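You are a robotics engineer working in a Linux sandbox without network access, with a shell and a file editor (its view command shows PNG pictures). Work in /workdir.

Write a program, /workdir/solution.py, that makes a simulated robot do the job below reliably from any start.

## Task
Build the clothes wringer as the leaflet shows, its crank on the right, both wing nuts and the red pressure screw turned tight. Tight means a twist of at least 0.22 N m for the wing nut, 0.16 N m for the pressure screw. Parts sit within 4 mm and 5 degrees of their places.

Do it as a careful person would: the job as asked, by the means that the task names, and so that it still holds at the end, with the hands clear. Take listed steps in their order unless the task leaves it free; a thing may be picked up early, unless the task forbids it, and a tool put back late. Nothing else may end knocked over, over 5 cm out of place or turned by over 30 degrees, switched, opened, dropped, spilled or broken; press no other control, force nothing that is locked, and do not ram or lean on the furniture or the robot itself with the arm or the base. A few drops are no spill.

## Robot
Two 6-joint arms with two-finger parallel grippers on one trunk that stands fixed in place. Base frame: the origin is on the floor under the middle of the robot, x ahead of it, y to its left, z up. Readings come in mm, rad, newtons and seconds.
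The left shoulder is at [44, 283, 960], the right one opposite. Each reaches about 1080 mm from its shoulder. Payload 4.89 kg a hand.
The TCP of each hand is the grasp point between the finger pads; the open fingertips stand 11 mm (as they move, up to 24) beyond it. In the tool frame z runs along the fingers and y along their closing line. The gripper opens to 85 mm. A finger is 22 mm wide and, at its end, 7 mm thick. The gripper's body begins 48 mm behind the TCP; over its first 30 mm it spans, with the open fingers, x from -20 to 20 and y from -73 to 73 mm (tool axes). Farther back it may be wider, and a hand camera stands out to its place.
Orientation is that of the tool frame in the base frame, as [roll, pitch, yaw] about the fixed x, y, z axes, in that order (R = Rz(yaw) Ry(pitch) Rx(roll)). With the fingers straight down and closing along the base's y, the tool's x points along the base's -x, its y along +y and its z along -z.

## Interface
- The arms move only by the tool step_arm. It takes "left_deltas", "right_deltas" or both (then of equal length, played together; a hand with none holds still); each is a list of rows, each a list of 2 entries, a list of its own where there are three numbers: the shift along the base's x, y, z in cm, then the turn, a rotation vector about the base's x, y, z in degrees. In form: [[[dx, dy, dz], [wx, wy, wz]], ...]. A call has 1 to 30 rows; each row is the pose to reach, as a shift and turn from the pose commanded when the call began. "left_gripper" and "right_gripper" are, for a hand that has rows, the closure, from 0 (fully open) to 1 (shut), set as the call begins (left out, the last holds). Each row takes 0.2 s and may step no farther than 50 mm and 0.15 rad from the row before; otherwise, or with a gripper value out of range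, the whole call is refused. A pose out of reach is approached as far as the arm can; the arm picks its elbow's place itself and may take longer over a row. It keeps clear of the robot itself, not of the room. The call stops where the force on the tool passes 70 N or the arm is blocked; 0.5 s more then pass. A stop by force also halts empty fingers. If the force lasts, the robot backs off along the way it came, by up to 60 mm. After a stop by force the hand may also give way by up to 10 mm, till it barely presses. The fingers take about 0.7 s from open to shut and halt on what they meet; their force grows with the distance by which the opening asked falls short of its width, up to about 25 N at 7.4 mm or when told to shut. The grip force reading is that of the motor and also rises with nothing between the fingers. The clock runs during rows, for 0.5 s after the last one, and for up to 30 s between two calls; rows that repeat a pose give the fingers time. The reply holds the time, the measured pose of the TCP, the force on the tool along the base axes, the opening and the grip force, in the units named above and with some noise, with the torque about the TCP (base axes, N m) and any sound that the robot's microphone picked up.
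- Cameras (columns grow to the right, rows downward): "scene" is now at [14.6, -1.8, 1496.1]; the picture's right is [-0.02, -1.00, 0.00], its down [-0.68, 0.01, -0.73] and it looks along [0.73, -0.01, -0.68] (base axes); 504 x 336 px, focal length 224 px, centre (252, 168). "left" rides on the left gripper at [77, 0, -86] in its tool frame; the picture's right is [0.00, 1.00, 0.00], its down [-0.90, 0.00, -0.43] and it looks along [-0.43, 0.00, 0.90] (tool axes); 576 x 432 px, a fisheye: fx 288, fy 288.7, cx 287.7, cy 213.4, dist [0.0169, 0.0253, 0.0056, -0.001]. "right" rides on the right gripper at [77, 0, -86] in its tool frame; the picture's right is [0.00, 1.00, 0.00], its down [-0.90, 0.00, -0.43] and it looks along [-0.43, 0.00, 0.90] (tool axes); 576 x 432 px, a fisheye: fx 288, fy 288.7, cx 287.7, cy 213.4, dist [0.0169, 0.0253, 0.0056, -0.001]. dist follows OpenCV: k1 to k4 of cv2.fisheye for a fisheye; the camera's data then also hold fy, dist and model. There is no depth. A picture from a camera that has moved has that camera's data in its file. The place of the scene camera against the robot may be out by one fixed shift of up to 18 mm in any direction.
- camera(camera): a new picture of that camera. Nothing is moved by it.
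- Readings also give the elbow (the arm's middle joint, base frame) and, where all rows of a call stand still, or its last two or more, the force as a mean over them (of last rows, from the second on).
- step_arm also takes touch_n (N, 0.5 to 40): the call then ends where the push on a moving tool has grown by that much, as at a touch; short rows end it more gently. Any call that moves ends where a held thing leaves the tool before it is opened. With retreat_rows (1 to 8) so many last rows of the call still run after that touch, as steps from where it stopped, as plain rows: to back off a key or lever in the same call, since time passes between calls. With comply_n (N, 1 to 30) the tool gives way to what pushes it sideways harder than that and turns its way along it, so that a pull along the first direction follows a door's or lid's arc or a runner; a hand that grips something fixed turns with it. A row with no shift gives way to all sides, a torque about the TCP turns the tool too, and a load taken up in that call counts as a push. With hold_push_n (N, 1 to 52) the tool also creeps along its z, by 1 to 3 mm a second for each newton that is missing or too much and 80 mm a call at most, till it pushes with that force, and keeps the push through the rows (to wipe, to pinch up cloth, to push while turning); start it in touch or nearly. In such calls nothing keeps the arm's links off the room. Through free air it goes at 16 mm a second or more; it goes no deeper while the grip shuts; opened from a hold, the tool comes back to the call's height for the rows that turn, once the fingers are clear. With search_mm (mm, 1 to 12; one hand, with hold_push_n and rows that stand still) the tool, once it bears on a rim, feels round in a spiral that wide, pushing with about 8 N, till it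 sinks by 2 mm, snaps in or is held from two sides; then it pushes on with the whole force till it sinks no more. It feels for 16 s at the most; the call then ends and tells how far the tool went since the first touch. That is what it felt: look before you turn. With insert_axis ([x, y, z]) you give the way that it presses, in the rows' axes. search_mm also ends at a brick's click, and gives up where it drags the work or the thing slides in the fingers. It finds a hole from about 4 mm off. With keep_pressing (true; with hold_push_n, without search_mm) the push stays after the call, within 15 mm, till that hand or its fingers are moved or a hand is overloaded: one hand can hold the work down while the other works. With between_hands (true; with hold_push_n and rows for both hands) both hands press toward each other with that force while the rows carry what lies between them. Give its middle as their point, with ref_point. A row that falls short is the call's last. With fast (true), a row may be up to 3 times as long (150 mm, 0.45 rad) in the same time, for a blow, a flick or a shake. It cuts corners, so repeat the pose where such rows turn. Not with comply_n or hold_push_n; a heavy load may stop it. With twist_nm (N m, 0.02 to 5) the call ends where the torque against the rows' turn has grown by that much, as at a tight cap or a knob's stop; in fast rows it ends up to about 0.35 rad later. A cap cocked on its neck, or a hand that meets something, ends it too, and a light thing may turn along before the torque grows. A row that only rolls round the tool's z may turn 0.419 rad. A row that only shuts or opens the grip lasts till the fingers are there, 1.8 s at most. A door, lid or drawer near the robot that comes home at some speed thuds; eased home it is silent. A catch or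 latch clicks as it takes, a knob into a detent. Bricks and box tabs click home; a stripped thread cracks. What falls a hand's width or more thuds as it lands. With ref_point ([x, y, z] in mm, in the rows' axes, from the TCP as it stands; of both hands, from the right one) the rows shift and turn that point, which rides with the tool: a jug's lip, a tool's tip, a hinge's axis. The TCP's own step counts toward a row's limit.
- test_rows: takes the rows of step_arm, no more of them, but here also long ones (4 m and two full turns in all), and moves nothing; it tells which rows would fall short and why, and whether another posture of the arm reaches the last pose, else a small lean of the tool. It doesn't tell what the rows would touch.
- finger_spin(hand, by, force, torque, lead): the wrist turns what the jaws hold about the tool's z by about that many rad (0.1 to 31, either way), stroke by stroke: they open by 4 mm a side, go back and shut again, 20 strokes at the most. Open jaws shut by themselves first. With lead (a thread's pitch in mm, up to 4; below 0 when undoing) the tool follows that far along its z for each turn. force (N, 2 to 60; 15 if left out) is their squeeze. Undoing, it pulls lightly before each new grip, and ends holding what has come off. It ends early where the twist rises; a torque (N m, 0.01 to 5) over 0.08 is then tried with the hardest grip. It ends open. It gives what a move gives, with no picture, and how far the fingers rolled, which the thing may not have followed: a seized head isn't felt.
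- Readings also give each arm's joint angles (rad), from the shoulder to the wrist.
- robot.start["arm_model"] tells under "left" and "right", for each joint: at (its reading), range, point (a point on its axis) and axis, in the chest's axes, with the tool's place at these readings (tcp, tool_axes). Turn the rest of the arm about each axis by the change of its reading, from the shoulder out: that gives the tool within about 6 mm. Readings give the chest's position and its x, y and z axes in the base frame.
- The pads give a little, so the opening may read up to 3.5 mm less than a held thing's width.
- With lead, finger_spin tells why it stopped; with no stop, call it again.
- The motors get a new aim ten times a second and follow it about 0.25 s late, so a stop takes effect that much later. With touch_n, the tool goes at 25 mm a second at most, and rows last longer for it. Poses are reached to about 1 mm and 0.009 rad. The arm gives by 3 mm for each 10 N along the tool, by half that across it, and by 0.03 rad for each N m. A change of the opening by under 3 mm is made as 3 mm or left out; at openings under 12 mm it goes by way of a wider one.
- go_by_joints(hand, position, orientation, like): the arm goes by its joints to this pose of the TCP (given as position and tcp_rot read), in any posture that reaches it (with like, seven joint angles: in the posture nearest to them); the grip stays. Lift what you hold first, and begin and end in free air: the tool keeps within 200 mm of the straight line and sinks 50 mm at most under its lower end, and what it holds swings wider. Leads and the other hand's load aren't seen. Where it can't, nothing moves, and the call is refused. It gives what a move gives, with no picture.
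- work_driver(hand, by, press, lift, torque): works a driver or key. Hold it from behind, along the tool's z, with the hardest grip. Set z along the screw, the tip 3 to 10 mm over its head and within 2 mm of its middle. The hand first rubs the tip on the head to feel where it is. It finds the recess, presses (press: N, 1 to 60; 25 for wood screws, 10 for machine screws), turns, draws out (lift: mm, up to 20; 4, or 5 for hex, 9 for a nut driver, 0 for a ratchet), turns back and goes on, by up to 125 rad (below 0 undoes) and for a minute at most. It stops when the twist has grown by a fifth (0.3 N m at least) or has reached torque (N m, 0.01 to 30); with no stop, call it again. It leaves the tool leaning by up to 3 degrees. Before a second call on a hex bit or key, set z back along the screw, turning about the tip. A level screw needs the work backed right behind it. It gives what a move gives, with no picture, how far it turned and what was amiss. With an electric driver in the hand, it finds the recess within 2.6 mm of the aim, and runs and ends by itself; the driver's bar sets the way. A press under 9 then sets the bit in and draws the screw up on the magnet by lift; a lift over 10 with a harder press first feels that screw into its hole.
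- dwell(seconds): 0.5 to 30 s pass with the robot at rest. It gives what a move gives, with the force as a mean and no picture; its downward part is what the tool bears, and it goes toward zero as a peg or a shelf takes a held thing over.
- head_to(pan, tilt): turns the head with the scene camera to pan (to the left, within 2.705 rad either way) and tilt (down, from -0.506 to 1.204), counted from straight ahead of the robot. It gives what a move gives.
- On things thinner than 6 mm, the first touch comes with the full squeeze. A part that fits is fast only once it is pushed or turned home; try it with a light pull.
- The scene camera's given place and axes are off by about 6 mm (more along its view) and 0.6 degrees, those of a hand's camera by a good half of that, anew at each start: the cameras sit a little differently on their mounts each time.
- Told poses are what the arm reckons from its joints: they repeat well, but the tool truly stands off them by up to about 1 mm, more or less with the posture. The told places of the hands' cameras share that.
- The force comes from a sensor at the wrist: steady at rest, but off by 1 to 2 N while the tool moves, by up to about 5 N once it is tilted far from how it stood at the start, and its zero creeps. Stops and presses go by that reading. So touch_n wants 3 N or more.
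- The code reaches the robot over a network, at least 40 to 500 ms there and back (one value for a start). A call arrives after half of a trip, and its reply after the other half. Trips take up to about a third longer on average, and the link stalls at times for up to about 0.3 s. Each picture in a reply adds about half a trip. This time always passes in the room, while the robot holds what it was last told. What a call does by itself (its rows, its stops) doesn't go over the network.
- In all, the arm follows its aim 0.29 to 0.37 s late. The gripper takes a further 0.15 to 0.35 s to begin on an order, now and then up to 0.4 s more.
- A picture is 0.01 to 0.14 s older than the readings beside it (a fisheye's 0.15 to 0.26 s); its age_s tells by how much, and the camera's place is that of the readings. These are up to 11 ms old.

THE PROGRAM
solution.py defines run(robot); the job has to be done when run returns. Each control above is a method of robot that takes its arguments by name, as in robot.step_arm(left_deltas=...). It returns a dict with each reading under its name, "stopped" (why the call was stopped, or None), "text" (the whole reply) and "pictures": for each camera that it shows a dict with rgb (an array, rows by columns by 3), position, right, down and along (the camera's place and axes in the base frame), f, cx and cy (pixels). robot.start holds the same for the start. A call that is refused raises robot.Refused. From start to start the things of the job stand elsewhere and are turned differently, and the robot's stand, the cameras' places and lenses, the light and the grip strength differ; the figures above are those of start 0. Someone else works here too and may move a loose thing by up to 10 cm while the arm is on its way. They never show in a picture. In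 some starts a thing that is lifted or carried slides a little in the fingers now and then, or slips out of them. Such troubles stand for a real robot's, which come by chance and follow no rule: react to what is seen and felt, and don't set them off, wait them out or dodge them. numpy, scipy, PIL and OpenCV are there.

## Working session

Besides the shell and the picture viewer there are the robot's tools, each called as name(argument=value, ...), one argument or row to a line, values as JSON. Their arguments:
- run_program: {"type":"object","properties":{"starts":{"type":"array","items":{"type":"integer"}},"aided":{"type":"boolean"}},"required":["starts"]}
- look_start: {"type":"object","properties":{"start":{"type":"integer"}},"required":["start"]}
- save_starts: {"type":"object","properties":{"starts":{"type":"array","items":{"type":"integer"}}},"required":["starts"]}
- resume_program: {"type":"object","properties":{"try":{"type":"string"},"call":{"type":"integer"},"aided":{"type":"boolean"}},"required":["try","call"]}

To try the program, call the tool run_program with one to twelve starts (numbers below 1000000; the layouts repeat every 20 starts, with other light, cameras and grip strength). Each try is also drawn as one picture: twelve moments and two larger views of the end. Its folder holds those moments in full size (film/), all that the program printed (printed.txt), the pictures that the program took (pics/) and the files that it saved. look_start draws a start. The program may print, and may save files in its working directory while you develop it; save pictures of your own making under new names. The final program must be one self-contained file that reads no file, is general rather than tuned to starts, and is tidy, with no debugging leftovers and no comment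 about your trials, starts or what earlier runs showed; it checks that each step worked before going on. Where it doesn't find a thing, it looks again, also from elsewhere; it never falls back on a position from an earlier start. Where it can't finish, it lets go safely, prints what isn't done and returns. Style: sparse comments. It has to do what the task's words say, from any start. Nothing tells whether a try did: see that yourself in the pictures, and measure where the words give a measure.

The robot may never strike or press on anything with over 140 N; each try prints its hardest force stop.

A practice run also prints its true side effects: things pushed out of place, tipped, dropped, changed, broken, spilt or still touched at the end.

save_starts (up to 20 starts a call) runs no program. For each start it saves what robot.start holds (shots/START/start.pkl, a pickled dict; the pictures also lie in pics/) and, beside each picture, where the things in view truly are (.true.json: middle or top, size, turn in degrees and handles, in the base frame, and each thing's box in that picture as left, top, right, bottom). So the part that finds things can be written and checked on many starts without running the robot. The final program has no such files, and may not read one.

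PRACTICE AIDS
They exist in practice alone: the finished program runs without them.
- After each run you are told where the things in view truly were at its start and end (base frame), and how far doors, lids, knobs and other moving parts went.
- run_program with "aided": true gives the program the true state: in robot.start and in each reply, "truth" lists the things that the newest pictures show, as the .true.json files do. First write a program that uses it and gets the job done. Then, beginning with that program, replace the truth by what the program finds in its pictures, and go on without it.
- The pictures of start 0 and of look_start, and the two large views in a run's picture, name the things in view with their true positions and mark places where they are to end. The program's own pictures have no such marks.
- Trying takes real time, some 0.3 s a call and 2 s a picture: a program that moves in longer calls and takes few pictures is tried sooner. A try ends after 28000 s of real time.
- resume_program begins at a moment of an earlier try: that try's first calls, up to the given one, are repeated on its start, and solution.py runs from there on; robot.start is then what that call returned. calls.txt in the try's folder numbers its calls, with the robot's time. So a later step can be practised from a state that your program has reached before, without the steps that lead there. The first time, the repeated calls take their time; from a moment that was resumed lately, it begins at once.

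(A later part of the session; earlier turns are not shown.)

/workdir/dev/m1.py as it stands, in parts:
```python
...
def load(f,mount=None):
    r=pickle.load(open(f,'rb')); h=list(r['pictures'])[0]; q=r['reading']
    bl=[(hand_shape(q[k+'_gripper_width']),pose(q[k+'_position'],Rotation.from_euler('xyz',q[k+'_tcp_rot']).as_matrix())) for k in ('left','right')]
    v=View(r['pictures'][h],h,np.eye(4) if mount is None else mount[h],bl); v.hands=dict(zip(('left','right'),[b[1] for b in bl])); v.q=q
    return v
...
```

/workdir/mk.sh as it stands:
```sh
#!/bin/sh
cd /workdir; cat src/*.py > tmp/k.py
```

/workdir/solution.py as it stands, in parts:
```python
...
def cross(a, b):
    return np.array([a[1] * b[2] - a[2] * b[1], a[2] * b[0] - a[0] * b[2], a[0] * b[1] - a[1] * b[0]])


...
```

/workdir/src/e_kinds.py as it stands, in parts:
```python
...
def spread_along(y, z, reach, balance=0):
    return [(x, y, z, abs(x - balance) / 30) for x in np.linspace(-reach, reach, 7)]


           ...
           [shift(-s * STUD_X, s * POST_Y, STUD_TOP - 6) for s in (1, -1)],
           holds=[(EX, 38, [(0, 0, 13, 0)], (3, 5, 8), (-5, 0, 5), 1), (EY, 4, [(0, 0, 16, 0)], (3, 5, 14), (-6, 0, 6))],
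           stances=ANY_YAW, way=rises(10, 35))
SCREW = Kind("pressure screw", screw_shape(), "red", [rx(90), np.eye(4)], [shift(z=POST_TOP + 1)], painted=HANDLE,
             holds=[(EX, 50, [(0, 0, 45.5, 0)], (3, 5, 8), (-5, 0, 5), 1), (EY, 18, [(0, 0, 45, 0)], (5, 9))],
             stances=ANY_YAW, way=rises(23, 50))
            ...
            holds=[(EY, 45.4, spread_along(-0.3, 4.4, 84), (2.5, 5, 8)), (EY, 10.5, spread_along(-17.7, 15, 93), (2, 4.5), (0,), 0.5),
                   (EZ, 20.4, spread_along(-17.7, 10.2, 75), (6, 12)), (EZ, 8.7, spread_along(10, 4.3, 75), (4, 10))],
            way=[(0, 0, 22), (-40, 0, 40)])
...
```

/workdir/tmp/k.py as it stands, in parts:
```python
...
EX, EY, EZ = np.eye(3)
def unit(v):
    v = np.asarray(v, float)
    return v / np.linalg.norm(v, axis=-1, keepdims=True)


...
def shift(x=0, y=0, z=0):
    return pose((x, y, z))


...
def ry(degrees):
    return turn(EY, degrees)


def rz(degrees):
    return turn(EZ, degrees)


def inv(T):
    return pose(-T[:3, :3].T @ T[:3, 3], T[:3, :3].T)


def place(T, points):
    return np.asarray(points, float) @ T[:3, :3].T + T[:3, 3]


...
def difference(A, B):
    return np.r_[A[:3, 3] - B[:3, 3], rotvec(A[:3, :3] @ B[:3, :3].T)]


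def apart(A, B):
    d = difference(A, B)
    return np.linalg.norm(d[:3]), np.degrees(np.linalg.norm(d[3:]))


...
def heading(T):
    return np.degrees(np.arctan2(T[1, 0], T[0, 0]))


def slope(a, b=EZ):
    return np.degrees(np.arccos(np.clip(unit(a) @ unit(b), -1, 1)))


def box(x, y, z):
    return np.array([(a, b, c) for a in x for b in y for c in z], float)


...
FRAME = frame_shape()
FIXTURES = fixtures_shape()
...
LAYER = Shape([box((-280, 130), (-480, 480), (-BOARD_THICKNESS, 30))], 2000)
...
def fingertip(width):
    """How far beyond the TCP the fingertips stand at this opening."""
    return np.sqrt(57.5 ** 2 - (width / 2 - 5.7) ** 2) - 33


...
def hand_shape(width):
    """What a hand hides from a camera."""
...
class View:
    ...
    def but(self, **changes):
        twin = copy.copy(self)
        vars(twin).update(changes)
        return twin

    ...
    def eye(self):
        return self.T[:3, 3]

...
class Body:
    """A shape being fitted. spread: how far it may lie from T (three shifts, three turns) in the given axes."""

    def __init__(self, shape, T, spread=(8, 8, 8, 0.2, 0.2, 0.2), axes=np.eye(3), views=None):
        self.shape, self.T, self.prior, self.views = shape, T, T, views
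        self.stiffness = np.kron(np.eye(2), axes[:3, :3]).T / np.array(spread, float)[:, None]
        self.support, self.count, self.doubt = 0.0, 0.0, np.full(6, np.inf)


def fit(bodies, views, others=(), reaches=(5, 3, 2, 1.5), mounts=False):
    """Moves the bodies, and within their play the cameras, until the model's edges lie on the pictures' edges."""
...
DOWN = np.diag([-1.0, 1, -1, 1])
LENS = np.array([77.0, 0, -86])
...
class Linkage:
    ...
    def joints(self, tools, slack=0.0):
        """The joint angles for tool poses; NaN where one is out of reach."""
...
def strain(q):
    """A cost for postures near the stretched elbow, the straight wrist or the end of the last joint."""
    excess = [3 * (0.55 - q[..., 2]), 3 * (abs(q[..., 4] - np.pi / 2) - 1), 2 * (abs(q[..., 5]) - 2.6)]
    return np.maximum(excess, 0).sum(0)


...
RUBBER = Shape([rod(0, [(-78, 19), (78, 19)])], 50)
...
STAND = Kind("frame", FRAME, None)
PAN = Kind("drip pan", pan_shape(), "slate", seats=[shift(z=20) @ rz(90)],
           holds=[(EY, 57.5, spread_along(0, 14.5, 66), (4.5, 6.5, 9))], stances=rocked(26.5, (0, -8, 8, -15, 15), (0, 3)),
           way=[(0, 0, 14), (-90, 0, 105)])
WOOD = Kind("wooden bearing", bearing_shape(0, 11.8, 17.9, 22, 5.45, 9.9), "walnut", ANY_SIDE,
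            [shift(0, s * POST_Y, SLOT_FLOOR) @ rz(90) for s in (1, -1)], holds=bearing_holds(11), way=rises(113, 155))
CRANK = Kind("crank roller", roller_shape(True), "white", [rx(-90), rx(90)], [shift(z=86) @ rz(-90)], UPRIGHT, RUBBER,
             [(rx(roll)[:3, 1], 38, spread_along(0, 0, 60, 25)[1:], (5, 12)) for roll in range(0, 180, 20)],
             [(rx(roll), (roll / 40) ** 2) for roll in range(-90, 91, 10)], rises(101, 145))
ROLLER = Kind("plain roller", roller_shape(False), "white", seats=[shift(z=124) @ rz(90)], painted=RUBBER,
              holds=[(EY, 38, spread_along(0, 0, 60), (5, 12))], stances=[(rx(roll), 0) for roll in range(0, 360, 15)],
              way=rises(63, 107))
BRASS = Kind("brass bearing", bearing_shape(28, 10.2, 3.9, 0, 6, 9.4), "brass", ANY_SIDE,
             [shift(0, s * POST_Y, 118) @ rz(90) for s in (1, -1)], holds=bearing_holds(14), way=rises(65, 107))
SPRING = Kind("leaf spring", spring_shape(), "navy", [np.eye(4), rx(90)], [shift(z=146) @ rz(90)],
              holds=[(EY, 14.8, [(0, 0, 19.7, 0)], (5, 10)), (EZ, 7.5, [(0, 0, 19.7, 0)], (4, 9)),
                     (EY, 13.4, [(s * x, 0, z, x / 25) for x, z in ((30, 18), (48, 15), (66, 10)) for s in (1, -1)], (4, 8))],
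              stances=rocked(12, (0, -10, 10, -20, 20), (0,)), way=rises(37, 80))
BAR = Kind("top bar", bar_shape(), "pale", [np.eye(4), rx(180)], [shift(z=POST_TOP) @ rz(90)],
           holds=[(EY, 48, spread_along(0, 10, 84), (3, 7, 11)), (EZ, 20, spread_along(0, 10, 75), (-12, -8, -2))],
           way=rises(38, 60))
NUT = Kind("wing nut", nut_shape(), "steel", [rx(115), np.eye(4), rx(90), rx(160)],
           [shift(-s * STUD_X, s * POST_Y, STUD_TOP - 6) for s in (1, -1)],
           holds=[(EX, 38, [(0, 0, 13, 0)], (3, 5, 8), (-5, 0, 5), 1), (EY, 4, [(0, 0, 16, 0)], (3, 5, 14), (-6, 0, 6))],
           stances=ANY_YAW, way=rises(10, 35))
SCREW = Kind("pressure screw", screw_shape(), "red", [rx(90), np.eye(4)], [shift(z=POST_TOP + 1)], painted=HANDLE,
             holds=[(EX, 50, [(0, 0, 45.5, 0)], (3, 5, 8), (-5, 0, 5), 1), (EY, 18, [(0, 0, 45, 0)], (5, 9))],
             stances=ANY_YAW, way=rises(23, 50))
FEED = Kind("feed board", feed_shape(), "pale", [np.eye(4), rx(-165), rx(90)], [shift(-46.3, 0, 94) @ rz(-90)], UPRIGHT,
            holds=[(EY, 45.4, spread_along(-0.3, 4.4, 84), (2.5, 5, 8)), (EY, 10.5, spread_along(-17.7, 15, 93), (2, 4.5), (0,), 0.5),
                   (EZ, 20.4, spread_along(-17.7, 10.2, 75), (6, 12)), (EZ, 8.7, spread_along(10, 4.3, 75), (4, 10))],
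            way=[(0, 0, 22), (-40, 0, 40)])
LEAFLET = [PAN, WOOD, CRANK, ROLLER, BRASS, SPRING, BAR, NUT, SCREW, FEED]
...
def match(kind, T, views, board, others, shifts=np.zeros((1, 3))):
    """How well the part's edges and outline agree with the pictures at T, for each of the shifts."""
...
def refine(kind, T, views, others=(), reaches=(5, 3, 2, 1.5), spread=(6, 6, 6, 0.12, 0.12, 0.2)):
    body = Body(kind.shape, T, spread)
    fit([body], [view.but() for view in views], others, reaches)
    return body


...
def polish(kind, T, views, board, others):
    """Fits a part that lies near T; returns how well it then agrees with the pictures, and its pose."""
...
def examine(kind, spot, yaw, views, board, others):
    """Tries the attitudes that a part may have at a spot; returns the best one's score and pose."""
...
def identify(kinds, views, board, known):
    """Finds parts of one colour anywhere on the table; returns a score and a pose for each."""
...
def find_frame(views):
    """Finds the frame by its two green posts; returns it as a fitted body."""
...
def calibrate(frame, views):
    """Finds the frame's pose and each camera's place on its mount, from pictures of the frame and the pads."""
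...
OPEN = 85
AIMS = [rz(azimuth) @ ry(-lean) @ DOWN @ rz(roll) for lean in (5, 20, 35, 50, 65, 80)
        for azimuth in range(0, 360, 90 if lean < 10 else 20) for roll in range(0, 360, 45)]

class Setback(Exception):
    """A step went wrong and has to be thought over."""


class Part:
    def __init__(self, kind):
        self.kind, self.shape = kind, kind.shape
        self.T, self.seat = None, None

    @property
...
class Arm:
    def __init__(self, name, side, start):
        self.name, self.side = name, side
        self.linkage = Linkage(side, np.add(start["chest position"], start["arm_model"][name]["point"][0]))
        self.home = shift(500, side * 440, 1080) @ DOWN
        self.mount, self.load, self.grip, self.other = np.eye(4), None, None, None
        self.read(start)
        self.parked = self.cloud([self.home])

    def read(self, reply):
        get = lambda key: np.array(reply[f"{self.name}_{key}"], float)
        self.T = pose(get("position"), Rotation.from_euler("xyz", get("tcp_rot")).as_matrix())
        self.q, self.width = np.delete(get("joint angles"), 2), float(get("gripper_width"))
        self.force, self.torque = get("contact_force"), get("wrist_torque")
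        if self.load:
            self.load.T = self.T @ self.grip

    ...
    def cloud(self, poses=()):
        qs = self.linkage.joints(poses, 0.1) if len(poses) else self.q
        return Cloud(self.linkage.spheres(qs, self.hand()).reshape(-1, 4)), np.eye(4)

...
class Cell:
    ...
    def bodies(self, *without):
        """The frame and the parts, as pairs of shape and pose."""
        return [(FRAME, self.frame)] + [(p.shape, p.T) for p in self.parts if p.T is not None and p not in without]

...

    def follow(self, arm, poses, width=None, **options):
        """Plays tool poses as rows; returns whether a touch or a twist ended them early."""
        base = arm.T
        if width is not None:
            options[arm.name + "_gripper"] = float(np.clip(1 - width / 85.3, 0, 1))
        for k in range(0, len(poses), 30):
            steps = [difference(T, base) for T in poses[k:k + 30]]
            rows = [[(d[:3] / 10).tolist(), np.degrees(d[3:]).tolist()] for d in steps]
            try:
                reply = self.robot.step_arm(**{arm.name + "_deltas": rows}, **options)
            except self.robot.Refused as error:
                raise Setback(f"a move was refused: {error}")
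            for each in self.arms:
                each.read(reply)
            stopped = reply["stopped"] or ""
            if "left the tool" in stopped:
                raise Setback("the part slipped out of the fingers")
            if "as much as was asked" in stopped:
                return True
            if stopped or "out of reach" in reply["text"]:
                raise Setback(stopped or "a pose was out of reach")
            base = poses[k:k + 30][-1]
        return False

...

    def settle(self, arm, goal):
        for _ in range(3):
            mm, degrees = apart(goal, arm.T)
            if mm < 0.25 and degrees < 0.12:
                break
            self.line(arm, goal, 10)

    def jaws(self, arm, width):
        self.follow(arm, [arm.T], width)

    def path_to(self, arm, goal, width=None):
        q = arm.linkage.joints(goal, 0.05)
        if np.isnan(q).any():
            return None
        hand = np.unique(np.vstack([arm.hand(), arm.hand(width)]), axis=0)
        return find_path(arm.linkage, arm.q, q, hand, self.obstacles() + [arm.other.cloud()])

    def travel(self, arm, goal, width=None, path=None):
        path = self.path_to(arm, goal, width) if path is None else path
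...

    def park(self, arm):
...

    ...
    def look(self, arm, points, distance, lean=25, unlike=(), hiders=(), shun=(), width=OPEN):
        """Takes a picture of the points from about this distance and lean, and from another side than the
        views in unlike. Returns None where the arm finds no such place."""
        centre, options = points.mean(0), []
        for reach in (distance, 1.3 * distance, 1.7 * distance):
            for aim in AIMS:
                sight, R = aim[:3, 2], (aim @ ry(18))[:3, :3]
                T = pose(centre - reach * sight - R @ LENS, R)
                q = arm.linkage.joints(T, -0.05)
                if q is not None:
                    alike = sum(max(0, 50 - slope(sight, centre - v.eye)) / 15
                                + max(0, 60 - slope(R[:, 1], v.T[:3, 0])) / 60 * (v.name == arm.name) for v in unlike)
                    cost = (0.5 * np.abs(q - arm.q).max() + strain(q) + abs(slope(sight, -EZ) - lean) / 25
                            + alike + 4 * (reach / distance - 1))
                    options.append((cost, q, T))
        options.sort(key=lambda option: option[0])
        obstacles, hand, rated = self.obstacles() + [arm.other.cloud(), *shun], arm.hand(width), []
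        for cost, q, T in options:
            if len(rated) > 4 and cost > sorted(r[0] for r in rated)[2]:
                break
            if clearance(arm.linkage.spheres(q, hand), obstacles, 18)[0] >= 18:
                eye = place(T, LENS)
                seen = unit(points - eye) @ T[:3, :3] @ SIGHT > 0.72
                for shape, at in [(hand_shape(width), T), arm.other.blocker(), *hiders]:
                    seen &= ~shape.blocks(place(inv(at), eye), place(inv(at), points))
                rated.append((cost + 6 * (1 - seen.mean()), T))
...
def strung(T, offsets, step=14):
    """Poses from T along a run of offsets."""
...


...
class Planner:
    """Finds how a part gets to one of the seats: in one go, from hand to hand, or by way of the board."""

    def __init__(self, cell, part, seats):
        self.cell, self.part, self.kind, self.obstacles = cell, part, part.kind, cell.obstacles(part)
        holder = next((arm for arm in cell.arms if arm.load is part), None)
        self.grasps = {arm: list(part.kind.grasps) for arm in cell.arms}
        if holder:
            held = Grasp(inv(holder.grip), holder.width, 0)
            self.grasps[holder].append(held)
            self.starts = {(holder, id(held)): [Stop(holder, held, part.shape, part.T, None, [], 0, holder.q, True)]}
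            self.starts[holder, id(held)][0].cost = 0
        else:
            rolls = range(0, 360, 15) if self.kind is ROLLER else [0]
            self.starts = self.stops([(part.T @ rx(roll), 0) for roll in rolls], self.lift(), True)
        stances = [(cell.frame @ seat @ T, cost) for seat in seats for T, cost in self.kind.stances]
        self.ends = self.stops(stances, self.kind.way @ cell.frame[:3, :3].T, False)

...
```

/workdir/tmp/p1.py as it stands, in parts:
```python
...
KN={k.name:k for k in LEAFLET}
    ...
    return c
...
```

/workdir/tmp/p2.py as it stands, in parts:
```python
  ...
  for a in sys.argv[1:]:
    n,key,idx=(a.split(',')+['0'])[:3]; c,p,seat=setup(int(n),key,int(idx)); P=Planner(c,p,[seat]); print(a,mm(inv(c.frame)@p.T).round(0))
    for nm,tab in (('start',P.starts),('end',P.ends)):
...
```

```bash
cd /workdir; export OMP_NUM_THREADS=1 OPENBLAS_NUM_THREADS=1; python3 - <<'E'
s=open('src/e_kinds.py').read()
s=s.replace("holds=[(EX, 38, [(0, 0, 13, 0)], (3, 5, 8), (-5, 0, 5), 1),","holds=[(EX, 38, [(0, 0, 13, 0)], (2.5, 3.3, 4.2, 7), (-7.5, -6, 0, 6, 7.5), 1),")
s=s.replace("holds=[(EX, 50, [(0, 0, 45.5, 0)], (3, 5, 8), (-5, 0, 5), 1),","holds=[(EX, 50, [(0, 0, 45.5, 0)], (3, 5, 8), (-6, 0, 6), 1),")
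s=s.replace("(EZ, 20.4, spread_along(-17.7, 10.2, 75), (6, 12)), (EZ, 8.7, spread_along(10, 4.3, 75), (4, 10))],","(unit((0, 10.5, 20.4)), 23, spread_along(-17.7, 10.2, 75), (5, 9), (0,), 0.5)],")
open('src/e_kinds.py','w').write(s)
E
./mk.sh; (python3 tmp/p1.py 0 1 2 3 4 5 6 7 8 9 > tmp/o1 2>&1 & python3 tmp/p1.py 10 11 12 13 14 15 16 17 18 19 > tmp/o2 2>&1; wait);  cat tmp/o1 tmp/o2
```

```text
0 dr:S1.2 l19>l15 | wo:S2.7 l29>l30 | wo:S1.9 l44>l45 | cr:S0.5 r9>r70 | pl:S0.4 l6>l15 | br:S2.3 r53>r30 | br:S2.5 r30>r30 | le:S0.4 r15>r15 | to:S1.2 l15>l15 | wi:S3.9 l25>l90 | wi:S3.7 r27>r90 | pr:S2.0 r2>r90 | fe:H3.0 r1>r0l63
1 dr:S1.9 l15>l17 | wo:S3.4 l32>l30 | wo:S2.2 r28>r30 | cr:S0.5 r9>r70 | pl:S1.3 l4>l30 | br:B4.8 l75>l15 8s | br:S2.7 r16>r15 | le:S2.3 r45>r46 | to:S3.6 l45>l45 | wi:S3.9 l28>l90 | wi:B6.7 l16>l45 | pr:S2.0 l0>l90 | fe:H3.0 r2>r0l63
2 dr:S1.1 l15>l15 | wo:S2.2 l50>l45 | wo:S1.2 l59>l60 | cr:S0.5 l10>l70 | pl:S0.2 l2>l15 | br:S2.2 l16>l15 | br:S2.2 l15>l15 | le:S0.3 l1>l0 | to:S0.2 l1>l0 | wi:S3.1 r27>r90 | wi:NONE | pr:S1.9 l1>l90 | fe:H3.0 r8>r0l63
3 dr:S1.0 l14>l15 | wo:S1.3 l59>l60 | wo:S2.4 l30>l30 | cr:S0.5 r10>r70 | pl:S0.2 l1>l15 | br:S2.4 r30>r30 | br:S2.0 r16>r15 | le:S0.7 r30>r30 | to:S1.5 l3>l0 | wi:S3.2 r22>r90 | wi:S3.9 l26>l90 | pr:S1.9 l1>l90 | fe:H2.9 r1>r0l63
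4 dr:H6.3 l45>l45r15 | wo:S1.7 l46>l45 | wo:S1.6 r44>r45 | cr:S0.5 r9>r70 | pl:S1.5 l21>l45 | br:S2.2 l30>l30 | br:S2.5 r15>r15 | le:S2.0 r30>r31 | to:H2.9 l1>l30r61 | wi:NONE | wi:S3.8 r28>r90 | pr:S3.6 r16>r90 | fe:S4.1 r45>r63
5 dr:H5.8 l45>l45r15 | wo:S1.5 r44>r45 | wo:S2.7 r45>r45 | cr:S0.5 r9>r70 | pl:S4.1 l24>l47 6s | br:S2.5 r43>r45 | br:S2.5 r29>r30 | le:S2.9 r45>r46 | to:H3.3 l0>l30r60 4s | wi:NONE | wi:S2.4 r32>r30 | pr:NONE | fe:H3.2 r0>r0l63
6 dr:S1.2 l15>l15 | wo:S1.8 l47>l45 | wo:S1.9 r43>r45 | cr:S0.5 r9>r70 | pl:S0.3 l8>l15 | br:S2.3 l30>l30 | br:S2.5 r45>r45 | le:S0.7 r15>r15 | to:S1.0 r15>r15 | wi:NONE | wi:S3.4 r25>r90 | pr:S2.2 r3>r90 | fe:H3.2 r2>r0l63
7 dr:S2.2 l17>l17 | wo:S1.8 l44>l45 | wo:S1.2 l60>l60 | cr:S0.5 r10>r70 | pl:S0.4 l1>l15 | br:S2.3 l30>l30 | br:B3.3 r1>r0 7s | le:S1.9 l45>l45 | to:S2.8 l45>l45 | wi:S3.6 l25>l90 | wi:S5.4 l85>l75 | pr:NONE | fe:H3.0 r1>r0l63
8 dr:S2.7 l1>l15 | wo:S1.9 l45>l45 | wo:S1.8 r43>r45 | cr:S0.6 r8>r70 | pl:S1.3 l1>l30 | br:S2.3 l31>l30 | br:S2.3 r31>r30 | le:S2.8 l45>l46 | to:S4.8 l60>l60 | wi:S1.9 l13>l15 | wi:S4.4 r25>r90 | pr:S6.2 r16>r75 | fe:H3.2 r0>r0l63
9 dr:S1.1 l15>l15 | wo:S2.5 r44>r45 | wo:S1.6 r44>r45 | cr:S0.5 l10>l70 | pl:S1.1 l10>l15 | br:S2.3 l30>l30 | br:S2.0 l16>l15 | le:S0.5 r0>r0 | to:S0.2 l1>l0 | wi:S4.0 r30>r90 | wi:B5.0 r35>r60 6s | pr:S1.3 l6>l0 | fe:H3.1 r2>r0l63
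10 dr:S1.6 l15>l17 | wo:S2.1 l45>l45 | wo:S1.5 r45>r45 | cr:S1.3 r11>r70 | pl:S0.5 l17>l21 | br:S2.4 l31>l30 | br:S2.3 r30>r30 | le:S1.9 l45>l45 | to:S2.7 l45>l45 | wi:S2.9 l7>l90 | wi:NONE | pr:B5.2 r17>r15 | fe:H3.0 r13>r0l63
11 dr:S1.7 l15>l17 | wo:S1.3 l59>l60 | wo:S3.0 r30>r30 | cr:S0.5 r8>r70 | pl:S1.0 l15>l21 | br:S2.2 l29>l30 | br:S2.3 r30>r30 | le:S2.5 r45>r46 | to:S3.6 l45>l45 | wi:S4.1 l25>l90 | wi:S3.7 r25>r90 | pr:S2.0 l1>l90 | fe:H2.9 r0>r0l63
12 dr:S1.1 l15>l15 | wo:S1.6 r68>r45 | wo:S1.5 l59>l60 | cr:S0.5 l9>l70 | pl:S0.2 l1>l15 | br:S3.9 l29>l30 | br:S2.0 l37>l15 | le:S0.6 l15>l15 | to:S0.4 l1>l0 | wi:NONE | wi:S4.2 l26>l90 | pr:S4.2 l22>l75 | fe:H3.6 r6>r0l62
13 dr:S1.4 l15>l15 | wo:S1.8 l44>l45 | wo:S1.5 r45>r45 | cr:S0.7 r9>r60 | pl:S0.6 l6>l15 | br:S2.3 l29>l30 | br:S2.1 r16>r15 | le:S1.2 r45>r45 | to:S1.7 r45>r45 | wi:B7.6 l17>l45 | wi:B5.1 l36>l60 6s | pr:B5.4 r31>r30 | fe:H3.6 r21>r0l63
14 dr:S1.1 l15>l15 | wo:S1.2 l61>l60 | wo:S2.7 r40>r30 | cr:S1.1 r11>r70 | pl:S0.2 l13>l15 | br:S2.3 l30>l30 | br:S2.2 r15>r15 | le:S0.4 r15>r15 | to:S0.5 r15>r15 | wi:S3.3 r57>r60 | wi:S4.4 l29>l60 | pr:NONE | fe:H3.5 r12>r0l63
15 dr:S1.0 l15>l15 | wo:S1.3 r60>r60 | wo:S1.9 r45>r45 | cr:S0.6 l10>l70 | pl:S0.2 l3>l15 | br:S2.5 l14>l15 | br:S2.0 r15>r15 | le:S0.4 r15>r15 | to:S0.2 l1>l0 | wi:B6.6 r11>r15 | wi:S1.6 r2>r0 | pr:S2.4 r1>r90 | fe:H4.7 r1>r0l63
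16 dr:S1.1 l15>l15 | wo:S1.6 r45>r45 | wo:S1.4 l74>l60 | cr:S0.5 r9>r70 | pl:S0.2 l2>l15 | br:S2.4 r30>r30 | br:S3.0 r15>r15 4s | le:S0.7 r15>r15 | to:S0.5 l15>l15 | wi:NONE | wi:B5.3 r32>r60 4s | pr:NONE | fe:H3.0 r0>r0l63
17 dr:S1.1 l16>l15 | wo:S2.7 r46>r45 | wo:S2.3 r7>r30 | cr:S0.5 r9>r70 | pl:S0.6 l6>l15 | br:B4.4 l88>l0 20s | br:S2.2 r15>r15 | le:S0.4 r15>r15 | to:S0.7 r1>r0 | wi:S3.2 r27>r90 | wi:S3.5 r26>r90 | pr:S3.5 l6>l90 | fe:H3.2 r2>r0l63
18 dr:S1.1 l16>l15 | wo:S1.8 r44>r45 | wo:S2.4 l30>l30 | cr:S0.5 r9>r70 | pl:S0.3 l11>l15 | br:S2.3 l30>l30 | br:S2.1 r16>r15 | le:S0.7 r30>r30 | to:S0.6 l15>l15 | wi:S4.4 r25>r90 | wi:NONE | pr:S2.7 l4>l90 | fe:H3.5 r4>r0l63
19 dr:S3.3 l9>l15 | wo:S2.0 l46>l45 | wo:S2.3 r31>r30 | cr:S0.5 r9>r70 | pl:S1.4 l6>l30 | br:S2.4 l38>l30 | br:S2.4 r15>r15 | le:S2.1 r30>r32 | to:S4.6 l60>l60 | wi:S6.1 r23>r90 | wi:NONE | pr:S4.7 r14>r75 | fe:H2.7 r3>r0l63
```

```bash
cd /workdir; export OMP_NUM_THREADS=1 OPENBLAS_NUM_THREADS=1; python3 - <<'E'
s=open('src/c_vision.py').read()
s=s.replace('''    """A shape being fitted. spread: how far it may lie from T (three shifts, three turns) in the given axes."""

    def __init__(self, shape, T, spread=(8, 8, 8, 0.2, 0.2, 0.2), axes=np.eye(3), views=None):
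        self.shape, self.T, self.prior, self.views = shape, T, T, views
        self.stiffness = np.kron(np.eye(2), axes[:3, :3]).T / np.array(spread, float)[:, None]
''','''    """A shape being fitted. spread: how far it may lie from T (three shifts, three turns), reckoned at the pose about."""

    def __init__(self, shape, T, spread, about=None, views=None):
        self.shape, self.T, self.prior, self.views = shape, T, T, views
        about = shift(*T[:3, 3]) if about is None else about
        lever = np.eye(6)
        lever[:3, 3:] = np.cross(np.eye(3), about[:3, 3] - T[:3, 3]).T
        self.stiffness = np.kron(np.eye(2), about[:3, :3]).T @ lever / np.array(spread, float)[:, None]
''')
open('src/c_vision.py','w').write(s)
s=open('src/f_cell.py').read()
a=s.index('AIMS = '); b=s.index('class Setback')
s=s[:a]+'''AIMS = np.array([rz(azimuth) @ ry(-lean) @ DOWN @ rz(roll) for lean in (5, 20, 35, 50, 65, 80)
                 for azimuth in range(0, 360, 90 if lean < 10 else 20) for roll in range(0, 360, 45)])


'''+s[b:]
s=s.replace("        self.T, self.seat = None, None\n","        self.T, self.seated, self.views, self.failed = None, False, [], []\n")
s=s.replace("        self.mount, self.load, self.grip, self.other = np.eye(4), None, None, None\n","        self.mount, self.load, self.grip, self.other, self.way_out = np.eye(4), None, None, None, []\n")
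s=s.replace("self.obstacles() + [arm.other.cloud()])\n\n    def travel","self.surroundings(arm))\n\n    def travel")
s=s.replace('''    def follow(self''','''    def surroundings(self, arm):
        """What an arm keeps clear of on its free ways."""
        return self.obstacles() + [arm.other.cloud()] + ([] if self.board is None else [(LAYER, self.board)])

    def follow(self''')
a=s.index('        centre, options = points.mean(0)'); b=s.index('        for cost, q, T in options:')
s=s[:a]+'''        centre, tools, reaches = points.mean(0), np.tile(AIMS @ ry(18), (3, 1, 1)), np.repeat((1, 1.3, 1.7), len(AIMS))
        sights = np.tile(AIMS[:, :3, 2], (3, 1))
        tools[:, :3, 3] = centre - distance * reaches[:, None] * sights - tools[:, :3, :3] @ LENS
        qs = arm.linkage.joints(tools, -0.05)
        costs = 0.5 * np.abs(qs - arm.q).max(1) + strain(qs) + np.abs(slope(sights, -EZ) - lean) / 25 + 4 * (reaches - 1)
        for view in unlike:
            costs += np.maximum(50 - slope(sights, centre - view.eye), 0) / 15
            costs += np.maximum(60 - slope(tools[:, :3, 1], view.T[:3, 0]), 0) / 60 * (view.name == arm.name)
        options = [(costs[k], qs[k], tools[k]) for k in np.argsort(costs)[:np.isfinite(costs).sum()]]
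        obstacles, hand, rated = self.surroundings(arm) + list(shun), arm.hand(width), []
'''+s[b:]
s=s.replace('''    def settle(self''','''    def run(self, arm, goals, **options):
        return any(self.line(arm, goal, **options) for goal in goals)

    def settle(self''')
open('src/f_cell.py','w').write(s)
s=open('src/g_plan.py').read()
s=s.replace("def __init__(self, cell, part, seats):","def __init__(self, cell, part, seat):").replace("for seat in seats for T, cost in self.kind.stances]","for T, cost in self.kind.stances]").replace("(cell.frame @ seat @ T, cost)","(seat @ T, cost)").replace("to one of the seats","to its seat")
open('src/g_plan.py','w').write(s)
for f in ('tmp/p1.py','tmp/p2.py'):
    s=open(f).read().replace("Planner(c,p,[seat])","Planner(c,p,c.frame@seat)"); open(f,'w').write(s)
E
cat > src/h_hands.py <<'E'


# ---------------------------------------------------------------- finding, carrying and seating parts

# The spaces to look at, as ranges in the frame's axes for the left hand, with distance, lean and opening.
BOARD_LOOKS = [(((-200, 60), (170, 380), [0]), 320, 10, OPEN), (((-250, -80), (-40, 200), [0]), 280, 15, OPEN),
               (((-200, 66), (0, 330), (0, 100)), 360, 45, OPEN)]
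FRAME_LOOKS = [(((-66, 66), (0, 128), (0, 200)), 300, 55, 50), (((-66, 66), (-60, 128), (0, 180)), 330, 25, 20)]
SEARCH_ORDER = [(CRANK, ROLLER), (PAN,), (SPRING,), (BAR, FEED), (SCREW,), (BRASS,), (WOOD,), (NUT,)]
TOUCH = 4.0


def misfit(kind, T, seat):
    """How far a part is from a seat, in mm and degrees."""
    mm = np.linalg.norm(place(T, kind.painted.middle) - place(seat, kind.painted.middle))
    if kind.painted is RUBBER:
        return mm, min(slope(T[:3, 0], (seat @ twin)[:3, 0]) for twin in kind.twins)
    if kind in (NUT, SCREW):
        return mm, slope(T[:3, 2], seat[:3, 2])
    return mm, min(apart(T, seat @ twin)[1] for twin in kind.twins)


class Fitter(Cell):
    def holder(self):
        return next((arm for arm in self.arms if arm.load), None)

    def hiders(self, *without):
        return self.bodies(*without) + [(FIXTURES, self.board)]

    def move_frame(self, T):
        for part in self.parts:
            if part.seated:
                part.T = T @ inv(self.frame) @ part.T
        self.frame = T

    def sweep(self, looks):
        views = []
        for arm in self.arms:
            self.park(arm.other)
            own = []
            for ranges, distance, lean, width in looks:
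                points = place(self.board, box(*ranges) * (1, arm.side, 1))
                own += filter(None, [self.look(arm, points, distance, lean, own[-2:], width=width)])
            views += own
        return views

    def survey(self):
        for x, yaw in ((620, 30), (520, 0), (680, 50)):
            views = []
            for arm in self.arms:
                self.travel(arm, shift(x, arm.side * 230, 1090) @ rz(-arm.side * yaw) @ ry(-20) @ DOWN)
                views.append(self.view(arm))
            frame = find_frame(views)
            if frame.support > 0.35:
                break
        else:
            raise Setback("the frame is nowhere to be seen")
        self.frame = self.board = frame.T
        views += self.sweep(BOARD_LOOKS[:2] + FRAME_LOOKS[:1] + BOARD_LOOKS[2:] + FRAME_LOOKS[1:])
        frame, mounts = calibrate(self.frame, views)
        for arm in self.arms:
            arm.mount = arm.mount @ mounts[arm.name]
        self.frame, self.board = frame.T, frame.T @ shift(z=-1.2)
        self.parts = [Part(kind) for kind in LEAFLET for _ in kind.seats]
        self.take_stock(views)

    def take_stock(self, views):
        loose = [part for part in self.parts if not part.seated and all(arm.load is not part for arm in self.arms)]
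        for part in loose:
            part.T = None
        for kinds in SEARCH_ORDER:
            parts = [part for part in loose if part.kind in kinds]
            found = identify([part.kind for part in parts], views, self.board, self.bodies()) if parts else []
            for part, (score, T) in zip(parts, found):
                part.T = T if score > 0.5 else None
                note("stock", part.kind.name, score)

    def close_look(self, part):
        """Fixes the pose of a lying part from nearby; returns whether it is there."""
        kind, spot = part.kind, place(part.T, part.kind.painted.middle)
        arm = self.arms[int(place(inv(self.board), spot)[1] < 0)]
        self.park(arm.other)
        points, others, part.views = place(part.T, part.shape.points[::12]), self.hiders(part), []
        for k, lean in enumerate((20, 45, 55, 35)):
            view = self.look(arm, points, 250 if kind.long else 165, lean, part.views, self.hiders(part))
            part.views += filter(None, [view])
            if k > 0 and part.views:
                score, T = max(polish(kind, part.T, part.views, self.board, others),
                               examine(kind, spot, heading(part.T), part.views, self.board, others), key=lambda f: f[0])
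                note("close", kind.name, score, apart(T, part.T))
                if score > (0.9 if k < 3 else 0.6):
                    part.T = T
                    return True
                if score < 0.4:
                    break
        return False

    def measure(self, arm, views):
        """Finds how the part lies in the fingers and, where the pictures show it, how the frame stands."""
        part, tried = arm.load, []
        pad = arm.T @ shift(z=fingertip(arm.width) - 8)
        across, others = np.linspace(-9, 9, 10), self.bodies(part)
        shifts = box(across, [0], across) @ pad[:3, :3].T
        for degrees in np.arange(-4, 5) * (2.5 if part.kind.long else 6):
            T = pad @ ry(degrees) @ inv(pad) @ part.T
            scores = match(part.kind, T, views, self.board, others, shifts) - 0.004 * np.linalg.norm(shifts, axis=1)
            tried.append((scores.max() - 0.001 * abs(degrees), shift(*shifts[scores.argmax()]) @ T))
        body = Body(part.shape, max(tried, key=lambda t: t[0])[1], (4, 0.5, 4, 0.03, 0.12, 0.03), pad)
        frame = Body(FRAME, self.frame, (2, 2, 1, 0.003, 0.003, 0.01))
        views = [view.but(play=(0.15, 0.0005) if view.name == arm.name else (1, 0.002)) for view in views]
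        fit([body, frame], views, others[1:], (4, 3, 2, 1.5))
        note("measure", part.kind.name, body.support, body.count, difference(inv(arm.T) @ body.T, arm.grip), body.doubt,
             frame.support, frame.count, difference(frame.T, self.frame), views=views, bodies=[body, frame])
        if body.support > 0.2:
            part.T, arm.grip = body.T, inv(arm.T) @ body.T
        if frame.support > 0.3 and frame.count > 150:
            self.move_frame(frame.T)
        return body.support > 0.2

    def take(self, part, stop):
        """Closes in on the part from the end of the stop's way back, and grips it."""
        arm, tool = stop.arm, part.T @ inv(stop.at) @ stop.tool
        arm.way_out = [shift(*offset) @ tool for offset in stop.back]
        self.line(arm, arm.way_out[0])
        if self.line(arm, tool, touch_n=TOUCH):
            if apart(arm.T, tool)[0] > 3:
                raise Setback("the fingers met something")
            self.line(arm, shift(z=1.5) @ arm.T)
        else:
            self.settle(arm, tool)
        self.jaws(arm, 0)
        note("grip", arm.width, stop.grasp.width, arm.force)
        if not -4 < arm.width - stop.grasp.width < 2.5 or arm.width < 1:
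            self.jaws(arm, stop.opening)
            raise Setback("the fingers missed the part")
        arm.load, arm.grip = part, inv(stop.grasp.T)

    def let_go(self, stop):
        arm = stop.arm
        arm.load, arm.way_out = None, [shift(*offset) @ arm.T for offset in stop.back]
        self.jaws(arm, stop.opening)
        self.withdraw(arm)

    def withdraw(self, arm):
        self.run(arm, arm.way_out, pace=15)
        arm.way_out = []

    def pick(self, part, stop):
        arm = stop.arm
        self.park(arm.other)
        self.travel(arm, shift(*stop.back[-1]) @ stop.tool, stop.opening)
        view, others = self.view(arm).but(play=(0.15, 0.0005)), self.hiders(part)
        alone = refine(part.kind, part.T, [view], others, (3, 2), (1.5, 1.5, 1.5, 0.03, 0.03, 0.03))
        note("pregrasp", alone.support, alone.count, difference(alone.T, part.T), views=[view], bodies=[alone])
        if alone.support < 0.2:
            raise Setback("the part is no longer where it was")
        before = part.T
        part.T = refine(part.kind, part.T, [view] + [v.but(play=(0.7, 0.0015)) for v in part.views], others, (3, 2, 1.5)).T
        stop.at = part.T @ inv(before) @ stop.at if part.kind is not ROLLER else shift(*(part.T - before)[:3, 3]) @ stop.at
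        part.T = stop.at
        self.take(part, stop)
        arm.way_out = [shift(*offset) @ arm.T for offset in stop.way]
        self.withdraw(arm)
        self.measure(arm, [self.view(arm)])

    def hand_over(self, give, take):
        part = give.arm.load
        self.park(take.arm)
        self.travel(give.arm, give.tool)
        self.travel(take.arm, shift(*take.back[-1]) @ take.tool, take.opening)
        self.measure(give.arm, [self.view(give.arm), self.view(take.arm)])
        self.take(part, take)
        take.arm.way_out = []
        self.let_go(give)
        self.measure(take.arm, [self.view(take.arm), self.view(give.arm)])
        self.park(give.arm)

    def put_down(self, stop):
        arm = stop.arm
        self.park(arm.other)
        arm.way_out = [shift(*stop.way[-1]) @ stop.tool]
        self.travel(arm, arm.way_out[0])
        self.line(arm, shift(z=-2.5) @ stop.tool, touch_n=3)
        self.let_go(stop)

    def insert(self, stop, seat):
        """Lowers the held part into its seat, with the other hand's camera looking on."""
        arm, part, kind = stop.arm, stop.arm.load, stop.arm.load.kind
        stance = inv(self.frame) @ stop.at
        tool_at = lambda offset: self.frame @ shift(*offset) @ stance @ inv(arm.grip)
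        swept = [arm.cloud([*strung(stop.tool, stop.way, 40), *strung(stop.tool, stop.back, 40)])]

        def onlooker(unlike):
            points = place(self.frame @ shift(*kind.way[0]) @ stance, part.shape.points[::12])
            hiders = self.bodies(part) + [(hand_shape(round(arm.width)), tool_at(kind.way[0]))]
            view = self.look(arm.other, points, 260 if kind.long else 170, 65, unlike, hiders, swept)
            return [view] if view else []

        self.park(arm.other)
        self.travel(arm, tool_at(kind.way[-1]))
        views = [self.view(arm)]
        views += onlooker(views)
        self.measure(arm, views)
        arm.way_out = [tool_at(kind.way[-1])]
        self.line(arm, tool_at(kind.way[-1]))
        if self.line(arm, tool_at(kind.way[0]), touch_n=TOUCH):
            raise Setback("the part met something over its seat")
        arm.way_out = [tool_at(offset) for offset in kind.way]
        for attempt, aside in enumerate([(0, 0), (0, 0), (0.8, 0), (-0.8, 0), (0, 0.8), (0, -0.8)]):
            if attempt < 2:
                views = [self.view(arm), self.view(arm.other)]
                self.measure(arm, views + onlooker(views))
            self.settle(arm, tool_at(kind.way[0] + (*aside, 0)))
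            self.line(arm, tool_at((*aside, -1.5)), touch_n=TOUCH)
            height = (inv(self.frame) @ part.T - stance)[2, 3]
            note("descend", height, arm.force, arm.torque)
            if height < 2:
                break
            self.line(arm, tool_at(kind.way[0]), 15)
        else:
            raise Setback("the part does not go in")
        self.let_go(stop)
        return self.confirm(part, seat, [self.view(arm), self.view(arm.other)])

    def confirm(self, part, seat, views):
        """Checks in the pictures that a part sits in its seat."""
        kind, stance = part.kind, inv(self.frame) @ part.T
        guess = min((seat @ T for T, _ in kind.stances if kind.painted is not part.shape or kind is NUT or T[2, 3] == 0),
                    key=lambda T: apart(T, stance)[1] if kind is not CRANK else apart(T, seat)[1])
        body = Body(part.shape, self.frame @ guess, (3, 3, 3, 0.08, 0.08, 0.08))
        frame = Body(FRAME, self.frame, (2, 2, 1, 0.003, 0.003, 0.01))
        fit([body, frame], [view.but(play=(0.7, 0.002)) for view in views], self.bodies(part)[1:], (4, 3, 2, 1.5))
        if frame.support > 0.3 and frame.count > 150:
            self.move_frame(frame.T)
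        mm, degrees = misfit(kind, body.T, self.frame @ seat)
        note("confirm", kind.name, body.support, body.count, mm, degrees, views=views, bodies=[body, frame])
        part.T, part.seated = body.T, body.support > 0.2 and mm < 3.8 and degrees < 8
        return part.seated

    def find(self, kind, seat):
        """A loose part of this kind, the handiest for the seat, with its pose fixed."""
        parts = [part for part in self.parts if part.kind is kind and not part.seated]
        for search in range(3):
            known = [part for part in parts if part.T is not None]
            for part in sorted(known, key=lambda p: 300 * len(p.failed) + np.linalg.norm(p.middle - place(self.frame, seat[:3, 3]))):
                if self.close_look(part):
                    return part
                break
            self.take_stock(self.sweep(BOARD_LOOKS))
        raise Setback(f"the {kind.name} is nowhere to be seen")

    def step(self, kind, seat):
        """Brings a part one move nearer to the seat; returns whether it sits there."""
        arm = self.holder()
        part = arm.load if arm else self.find(kind, seat)
        how, plan = Planner(self, part, self.frame @ seat).plan()
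        note("plan", kind.name, how, plan and (plan.cost, plan.first.arm.name, slope(plan.first.tool[:3, 2], -EZ)))
        if plan is None:
            part.failed.append(None)
            raise Setback(f"there is no way to take the {kind.name}")
        if not arm:
            self.pick(part, plan.first)
        elif how == "hand":
            self.hand_over(*plan.then)
        elif how == "board":
            self.put_down(plan.then)
        else:
            return self.insert(plan.then, seat)
        return False

    def recover(self):
        for arm in self.arms:
            if arm.load and arm.width < 1.5:
                arm.load.T, arm.load = None, None
            self.withdraw(arm)

    def mount(self, kind, seat):
        setbacks = 0
        for _ in range(20):
            try:
                if self.step(kind, seat):
                    return
            except Setback as trouble:
                note("setback", str(trouble))
                setbacks += 1
                if setbacks > 3:
                    break
                self.recover()
        raise Setback(f"the {kind.name} could not be put in")
E
cat > dev/main.py <<'E'


import pickle,time,traceback,base64
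STATE=None
STOP_AT=99
LOG=[];SHOTS=[];CALLS=[0,0.0]
def fmt(x):
    if isinstance(x,(float,np.floating)): return '%.2f'%x
    if isinstance(x,np.ndarray) and x.shape==(6,): x=x*[1,1,1,57.3,57.3,57.3]
    if isinstance(x,(np.ndarray,tuple,list)): return '('+' '.join('%.1f'%v if isinstance(v,(float,np.floating)) else str(v) for v in x)+')'
    return str(x)
SHAPES={id(k.shape):k.name for k in LEAFLET+[STAND]}
def note(*a,views=(),bodies=()):
    line='%d %.0fs '%tuple(CALLS)+' '.join(map(fmt,a))
    if views:
        line+=' #%d'%len(SHOTS)
        SHOTS.append(dict(views=[{k:(cv2.imencode('.jpg',x,[1,93])[1] if k=='rgb' else [(None,T) for _,T in x] if k=='blockers' else x) for k,x in vars(v).items() if k not in('tensor','flow','clear','likely')} for v in views],bodies=[(SHAPES[id(b.shape)],b.T) for b in bodies]))
    LOG.append(line)
    open('log.txt','w').write('\n'.join(LOG)+'\n')
def snapshot(job,k):
    return dict(k=k,call=CALLS[0],frame=job.frame,board=job.board,mounts=[a.mount for a in job.arms],parts=[(p.kind.name,p.T,p.seated) for p in job.parts])
class Counted:
    def __init__(s,robot): s.r=robot; s.start=robot.start; s.Refused=robot.Refused
    def __getattr__(s,name):
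        def call(**k):
            CALLS[0]+=1; r=getattr(s.r,name)(**k); CALLS[1]=float(r.get('time',CALLS[1])); s.last=r
            if r.get('stopped') and 'as much as' not in r['stopped'] or 'sound' in r['text'].lower() or 'heard' in r['text'].lower(): note('  reply',name,r.get('stopped'),[l for l in r['text'].split('\n') if 'sound' in l.lower() or 'heard' in l.lower()])
            return r
        return call
def run(robot):
    job=Fitter(Counted(robot)); states=[]; steps=[(kind,seat) for kind in LEAFLET for seat in kind.seats]; k=0
    try:
        if STATE:
            S=pickle.loads(base64.b64decode(STATE)); KN={x.name:x for x in LEAFLET}; job.frame,job.board,k=S['frame'],S['board'],S['k']; CALLS[0]=S['call']
            for a,m in zip(job.arms,S['mounts']): a.mount=m
            for name,T,seated in S['parts']:
                p=Part(KN[name]); p.T,p.seated=T,seated; job.parts.append(p)
        else: job.survey()
        while True:
            states.append(snapshot(job,k))
            if k>=min(len(steps),STOP_AT): break
            note('=== step',k,steps[k][0].name); job.mount(*steps[k]); k+=1
        if 'experiment' in globals(): experiment(job)
    except Exception as e:
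        note('FAILED',traceback.format_exc()[-700:] if not isinstance(e,Setback) else str(e)); print(LOG[-1][-300:])
    print('reached step',k,'time',CALLS[1],'setbacks',sum('setback' in l for l in LOG))
    pickle.dump(states,open('states.pkl','wb')); pickle.dump(SHOTS,open('shots.pkl','wb'))
E
cat > build.py <<'E'
# usage: build.py [stop_at] [run:step] [experiment.py]  -> solution.py (development build)
import sys,glob,pickle,base64,os,numpy as np
src=''.join(open(f).read() for f in sorted(glob.glob('/workdir/src/*.py'))); open('/workdir/tmp/k.py','w').write(src+'\ndef note(*a,**k): pass\n')
m=open('/workdir/dev/main.py').read()
for a in sys.argv[1:]:
    if a.isdigit(): m=m.replace('STOP_AT=99','STOP_AT='+a)
    elif a.endswith('.py'): m+='\n'+open(a).read()
    else:
        r,k=a.split(':'); S=[s for s in pickle.load(open(f'/workdir/runs/{r}/states.pkl','rb')) if s['k']==int(k)][0]
        m=m.replace('STATE=None','STATE=%r'%base64.b64encode(pickle.dumps(S,4))); print('resume',r,'call',S['call'])
open('/workdir/solution.py','w').write(src+m)
E
echo 'python3 /workdir/build.py "$@"' > mk.sh; ./mk.sh 10; head -5 runs/012_start13/calls.txt | cut -c1-200; ls runs/012_start13/pics | head -4; grep -rh -i "thud\|sound\|heard" runs/*/printed.txt | head -3 | cut -c1-300
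```

```text
1 2.5 s step_arm
2 2.9 s camera
3 5.7 s step_arm
4 6.0 s camera
5 9.0 s step_arm
000_left.json
000_left.png
000_right.json
000_right.png
  >> stopped in row 8 (right hand): the held thing left the tool; the commanded pose is now the measured one ['heard: thud', 'stopped in row 8 (right hand): the held thing left the tool; the commanded pose is now the measured one']
  >> None ['heard: thud']
  >> None ['heard: thud']
```

run_program(
  starts=[9],
)

```text
start 9: the program ran to its end; ended at 431 s after 189 calls; force stops 0; side effects: wringer low0 is still touched; picture: runs/013_start9/film.png
truly, at the start (base frame, mm): wringer frame middle [789.0, 12.0, 855.0], turned -90.0 degrees; drip pan middle [785.0, 361.0, 756.0], turned 5.0 degrees; wooden bearing middle [659.0, -41.0, 760.0], turned -142.0 degrees; brass bearing middle [616.0, 83.0, 763.0], turned 32.0 degrees; wooden bearing middle [596.0, 132.0, 760.0], turned -30.0 degrees; brass bearing middle [542.0, -113.0, 754.0], turned -78.0 degrees; crank roller middle [733.0, -219.0, 771.0], turned 0.0 degrees; plain roller middle [704.0, 286.0, 771.0], turned 0.0 degrees; leaf spring middle [699.0, -263.0, 761.0], turned 0.0 degrees; top bar middle [703.0, 223.0, 766.0], turned -177.0 degrees; feed board middle [643.0, -325.0, 766.0], turned 4.0 degrees; wing nut middle [571.0, 39.0, 755.0], turned -101.0 degrees; wing nut middle [577.0, -59.0, 755.0], turned -11.0 degrees; pressure screw middle [609.0, -98.0, 780.0], turned 0.0 degrees; red mailer left inner wall middle [690.0, -458.0, 741.0], turned to 0.0 degrees (shut 90.0, open 0.0); wringer parts board middle [729.0, 12.0, 764.0], turned -90.0 degrees
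truly, at the end (base frame, mm): wringer frame middle [789.0, 12.0, 855.0], turned -90.0 degrees; drip pan middle [788.0, 12.0, 778.0], turned 90.0 degrees; wooden bearing middle [797.0, -97.0, 972.0], turned -89.0 degrees; brass bearing middle [616.0, 83.0, 763.0], turned 32.0 degrees; wooden bearing middle [790.0, 122.0, 830.0], turned -89.0 degrees; brass bearing middle [542.0, -113.0, 754.0], turned -78.0 degrees; crank roller middle [733.0, -219.0, 771.0], turned 0.0 degrees; plain roller middle [704.0, 286.0, 771.0], turned 0.0 degrees; leaf spring middle [699.0, -263.0, 761.0], turned 0.0 degrees; top bar middle [703.0, 223.0, 766.0], turned -177.0 degrees; feed board middle [643.0, -325.0, 766.0], turned 4.0 degrees; wing nut middle [577.0, -59.0, 755.0], turned -11.0 degrees; pressure screw middle [609.0, -98.0, 780.0], turned 0.0 degrees; wringer parts board middle [729.0, 12.0, 764.0], turned -90.0 degrees; leaflet middle [1036.0, 113.0, 873.0], turned -95.0 degrees; orange t-shirt middle [1043.0, -281.0, 776.0], its own corners (two of the hem, then the upper outer ends) [[964.0, -285.0, 745.0], [1036.0, -278.0, 745.0], [1092.0, -379.0, 745.0], [988.0, -204.0, 745.0]], the middle of its top edge [1127.0, -304.0, 749.0], 20% lying open
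truly, parts that move: red mailer left inner wall turns from 90 (shut) to 0 (open) degrees: 0 at the start, 0 to 0 on the way, 0 at the end; red mailer left front ear turns from 90 (shut) to 0 (open) degrees: -0 at the start, -0 to -0 on the way, -0 at the end; red mailer left wall top turns from 90 (shut) to 0 (open) degrees: 0 at the start, 0 to 0 on the way, 0 at the end; red mailer left outer wall turns from 90 (shut) to 0 (open) degrees: -0 at the start, -0 to -0 on the way, -0 at the end
189 431s FAILED the wooden bearing could not be put in
reached step 2 time 431.4 setbacks 6
```

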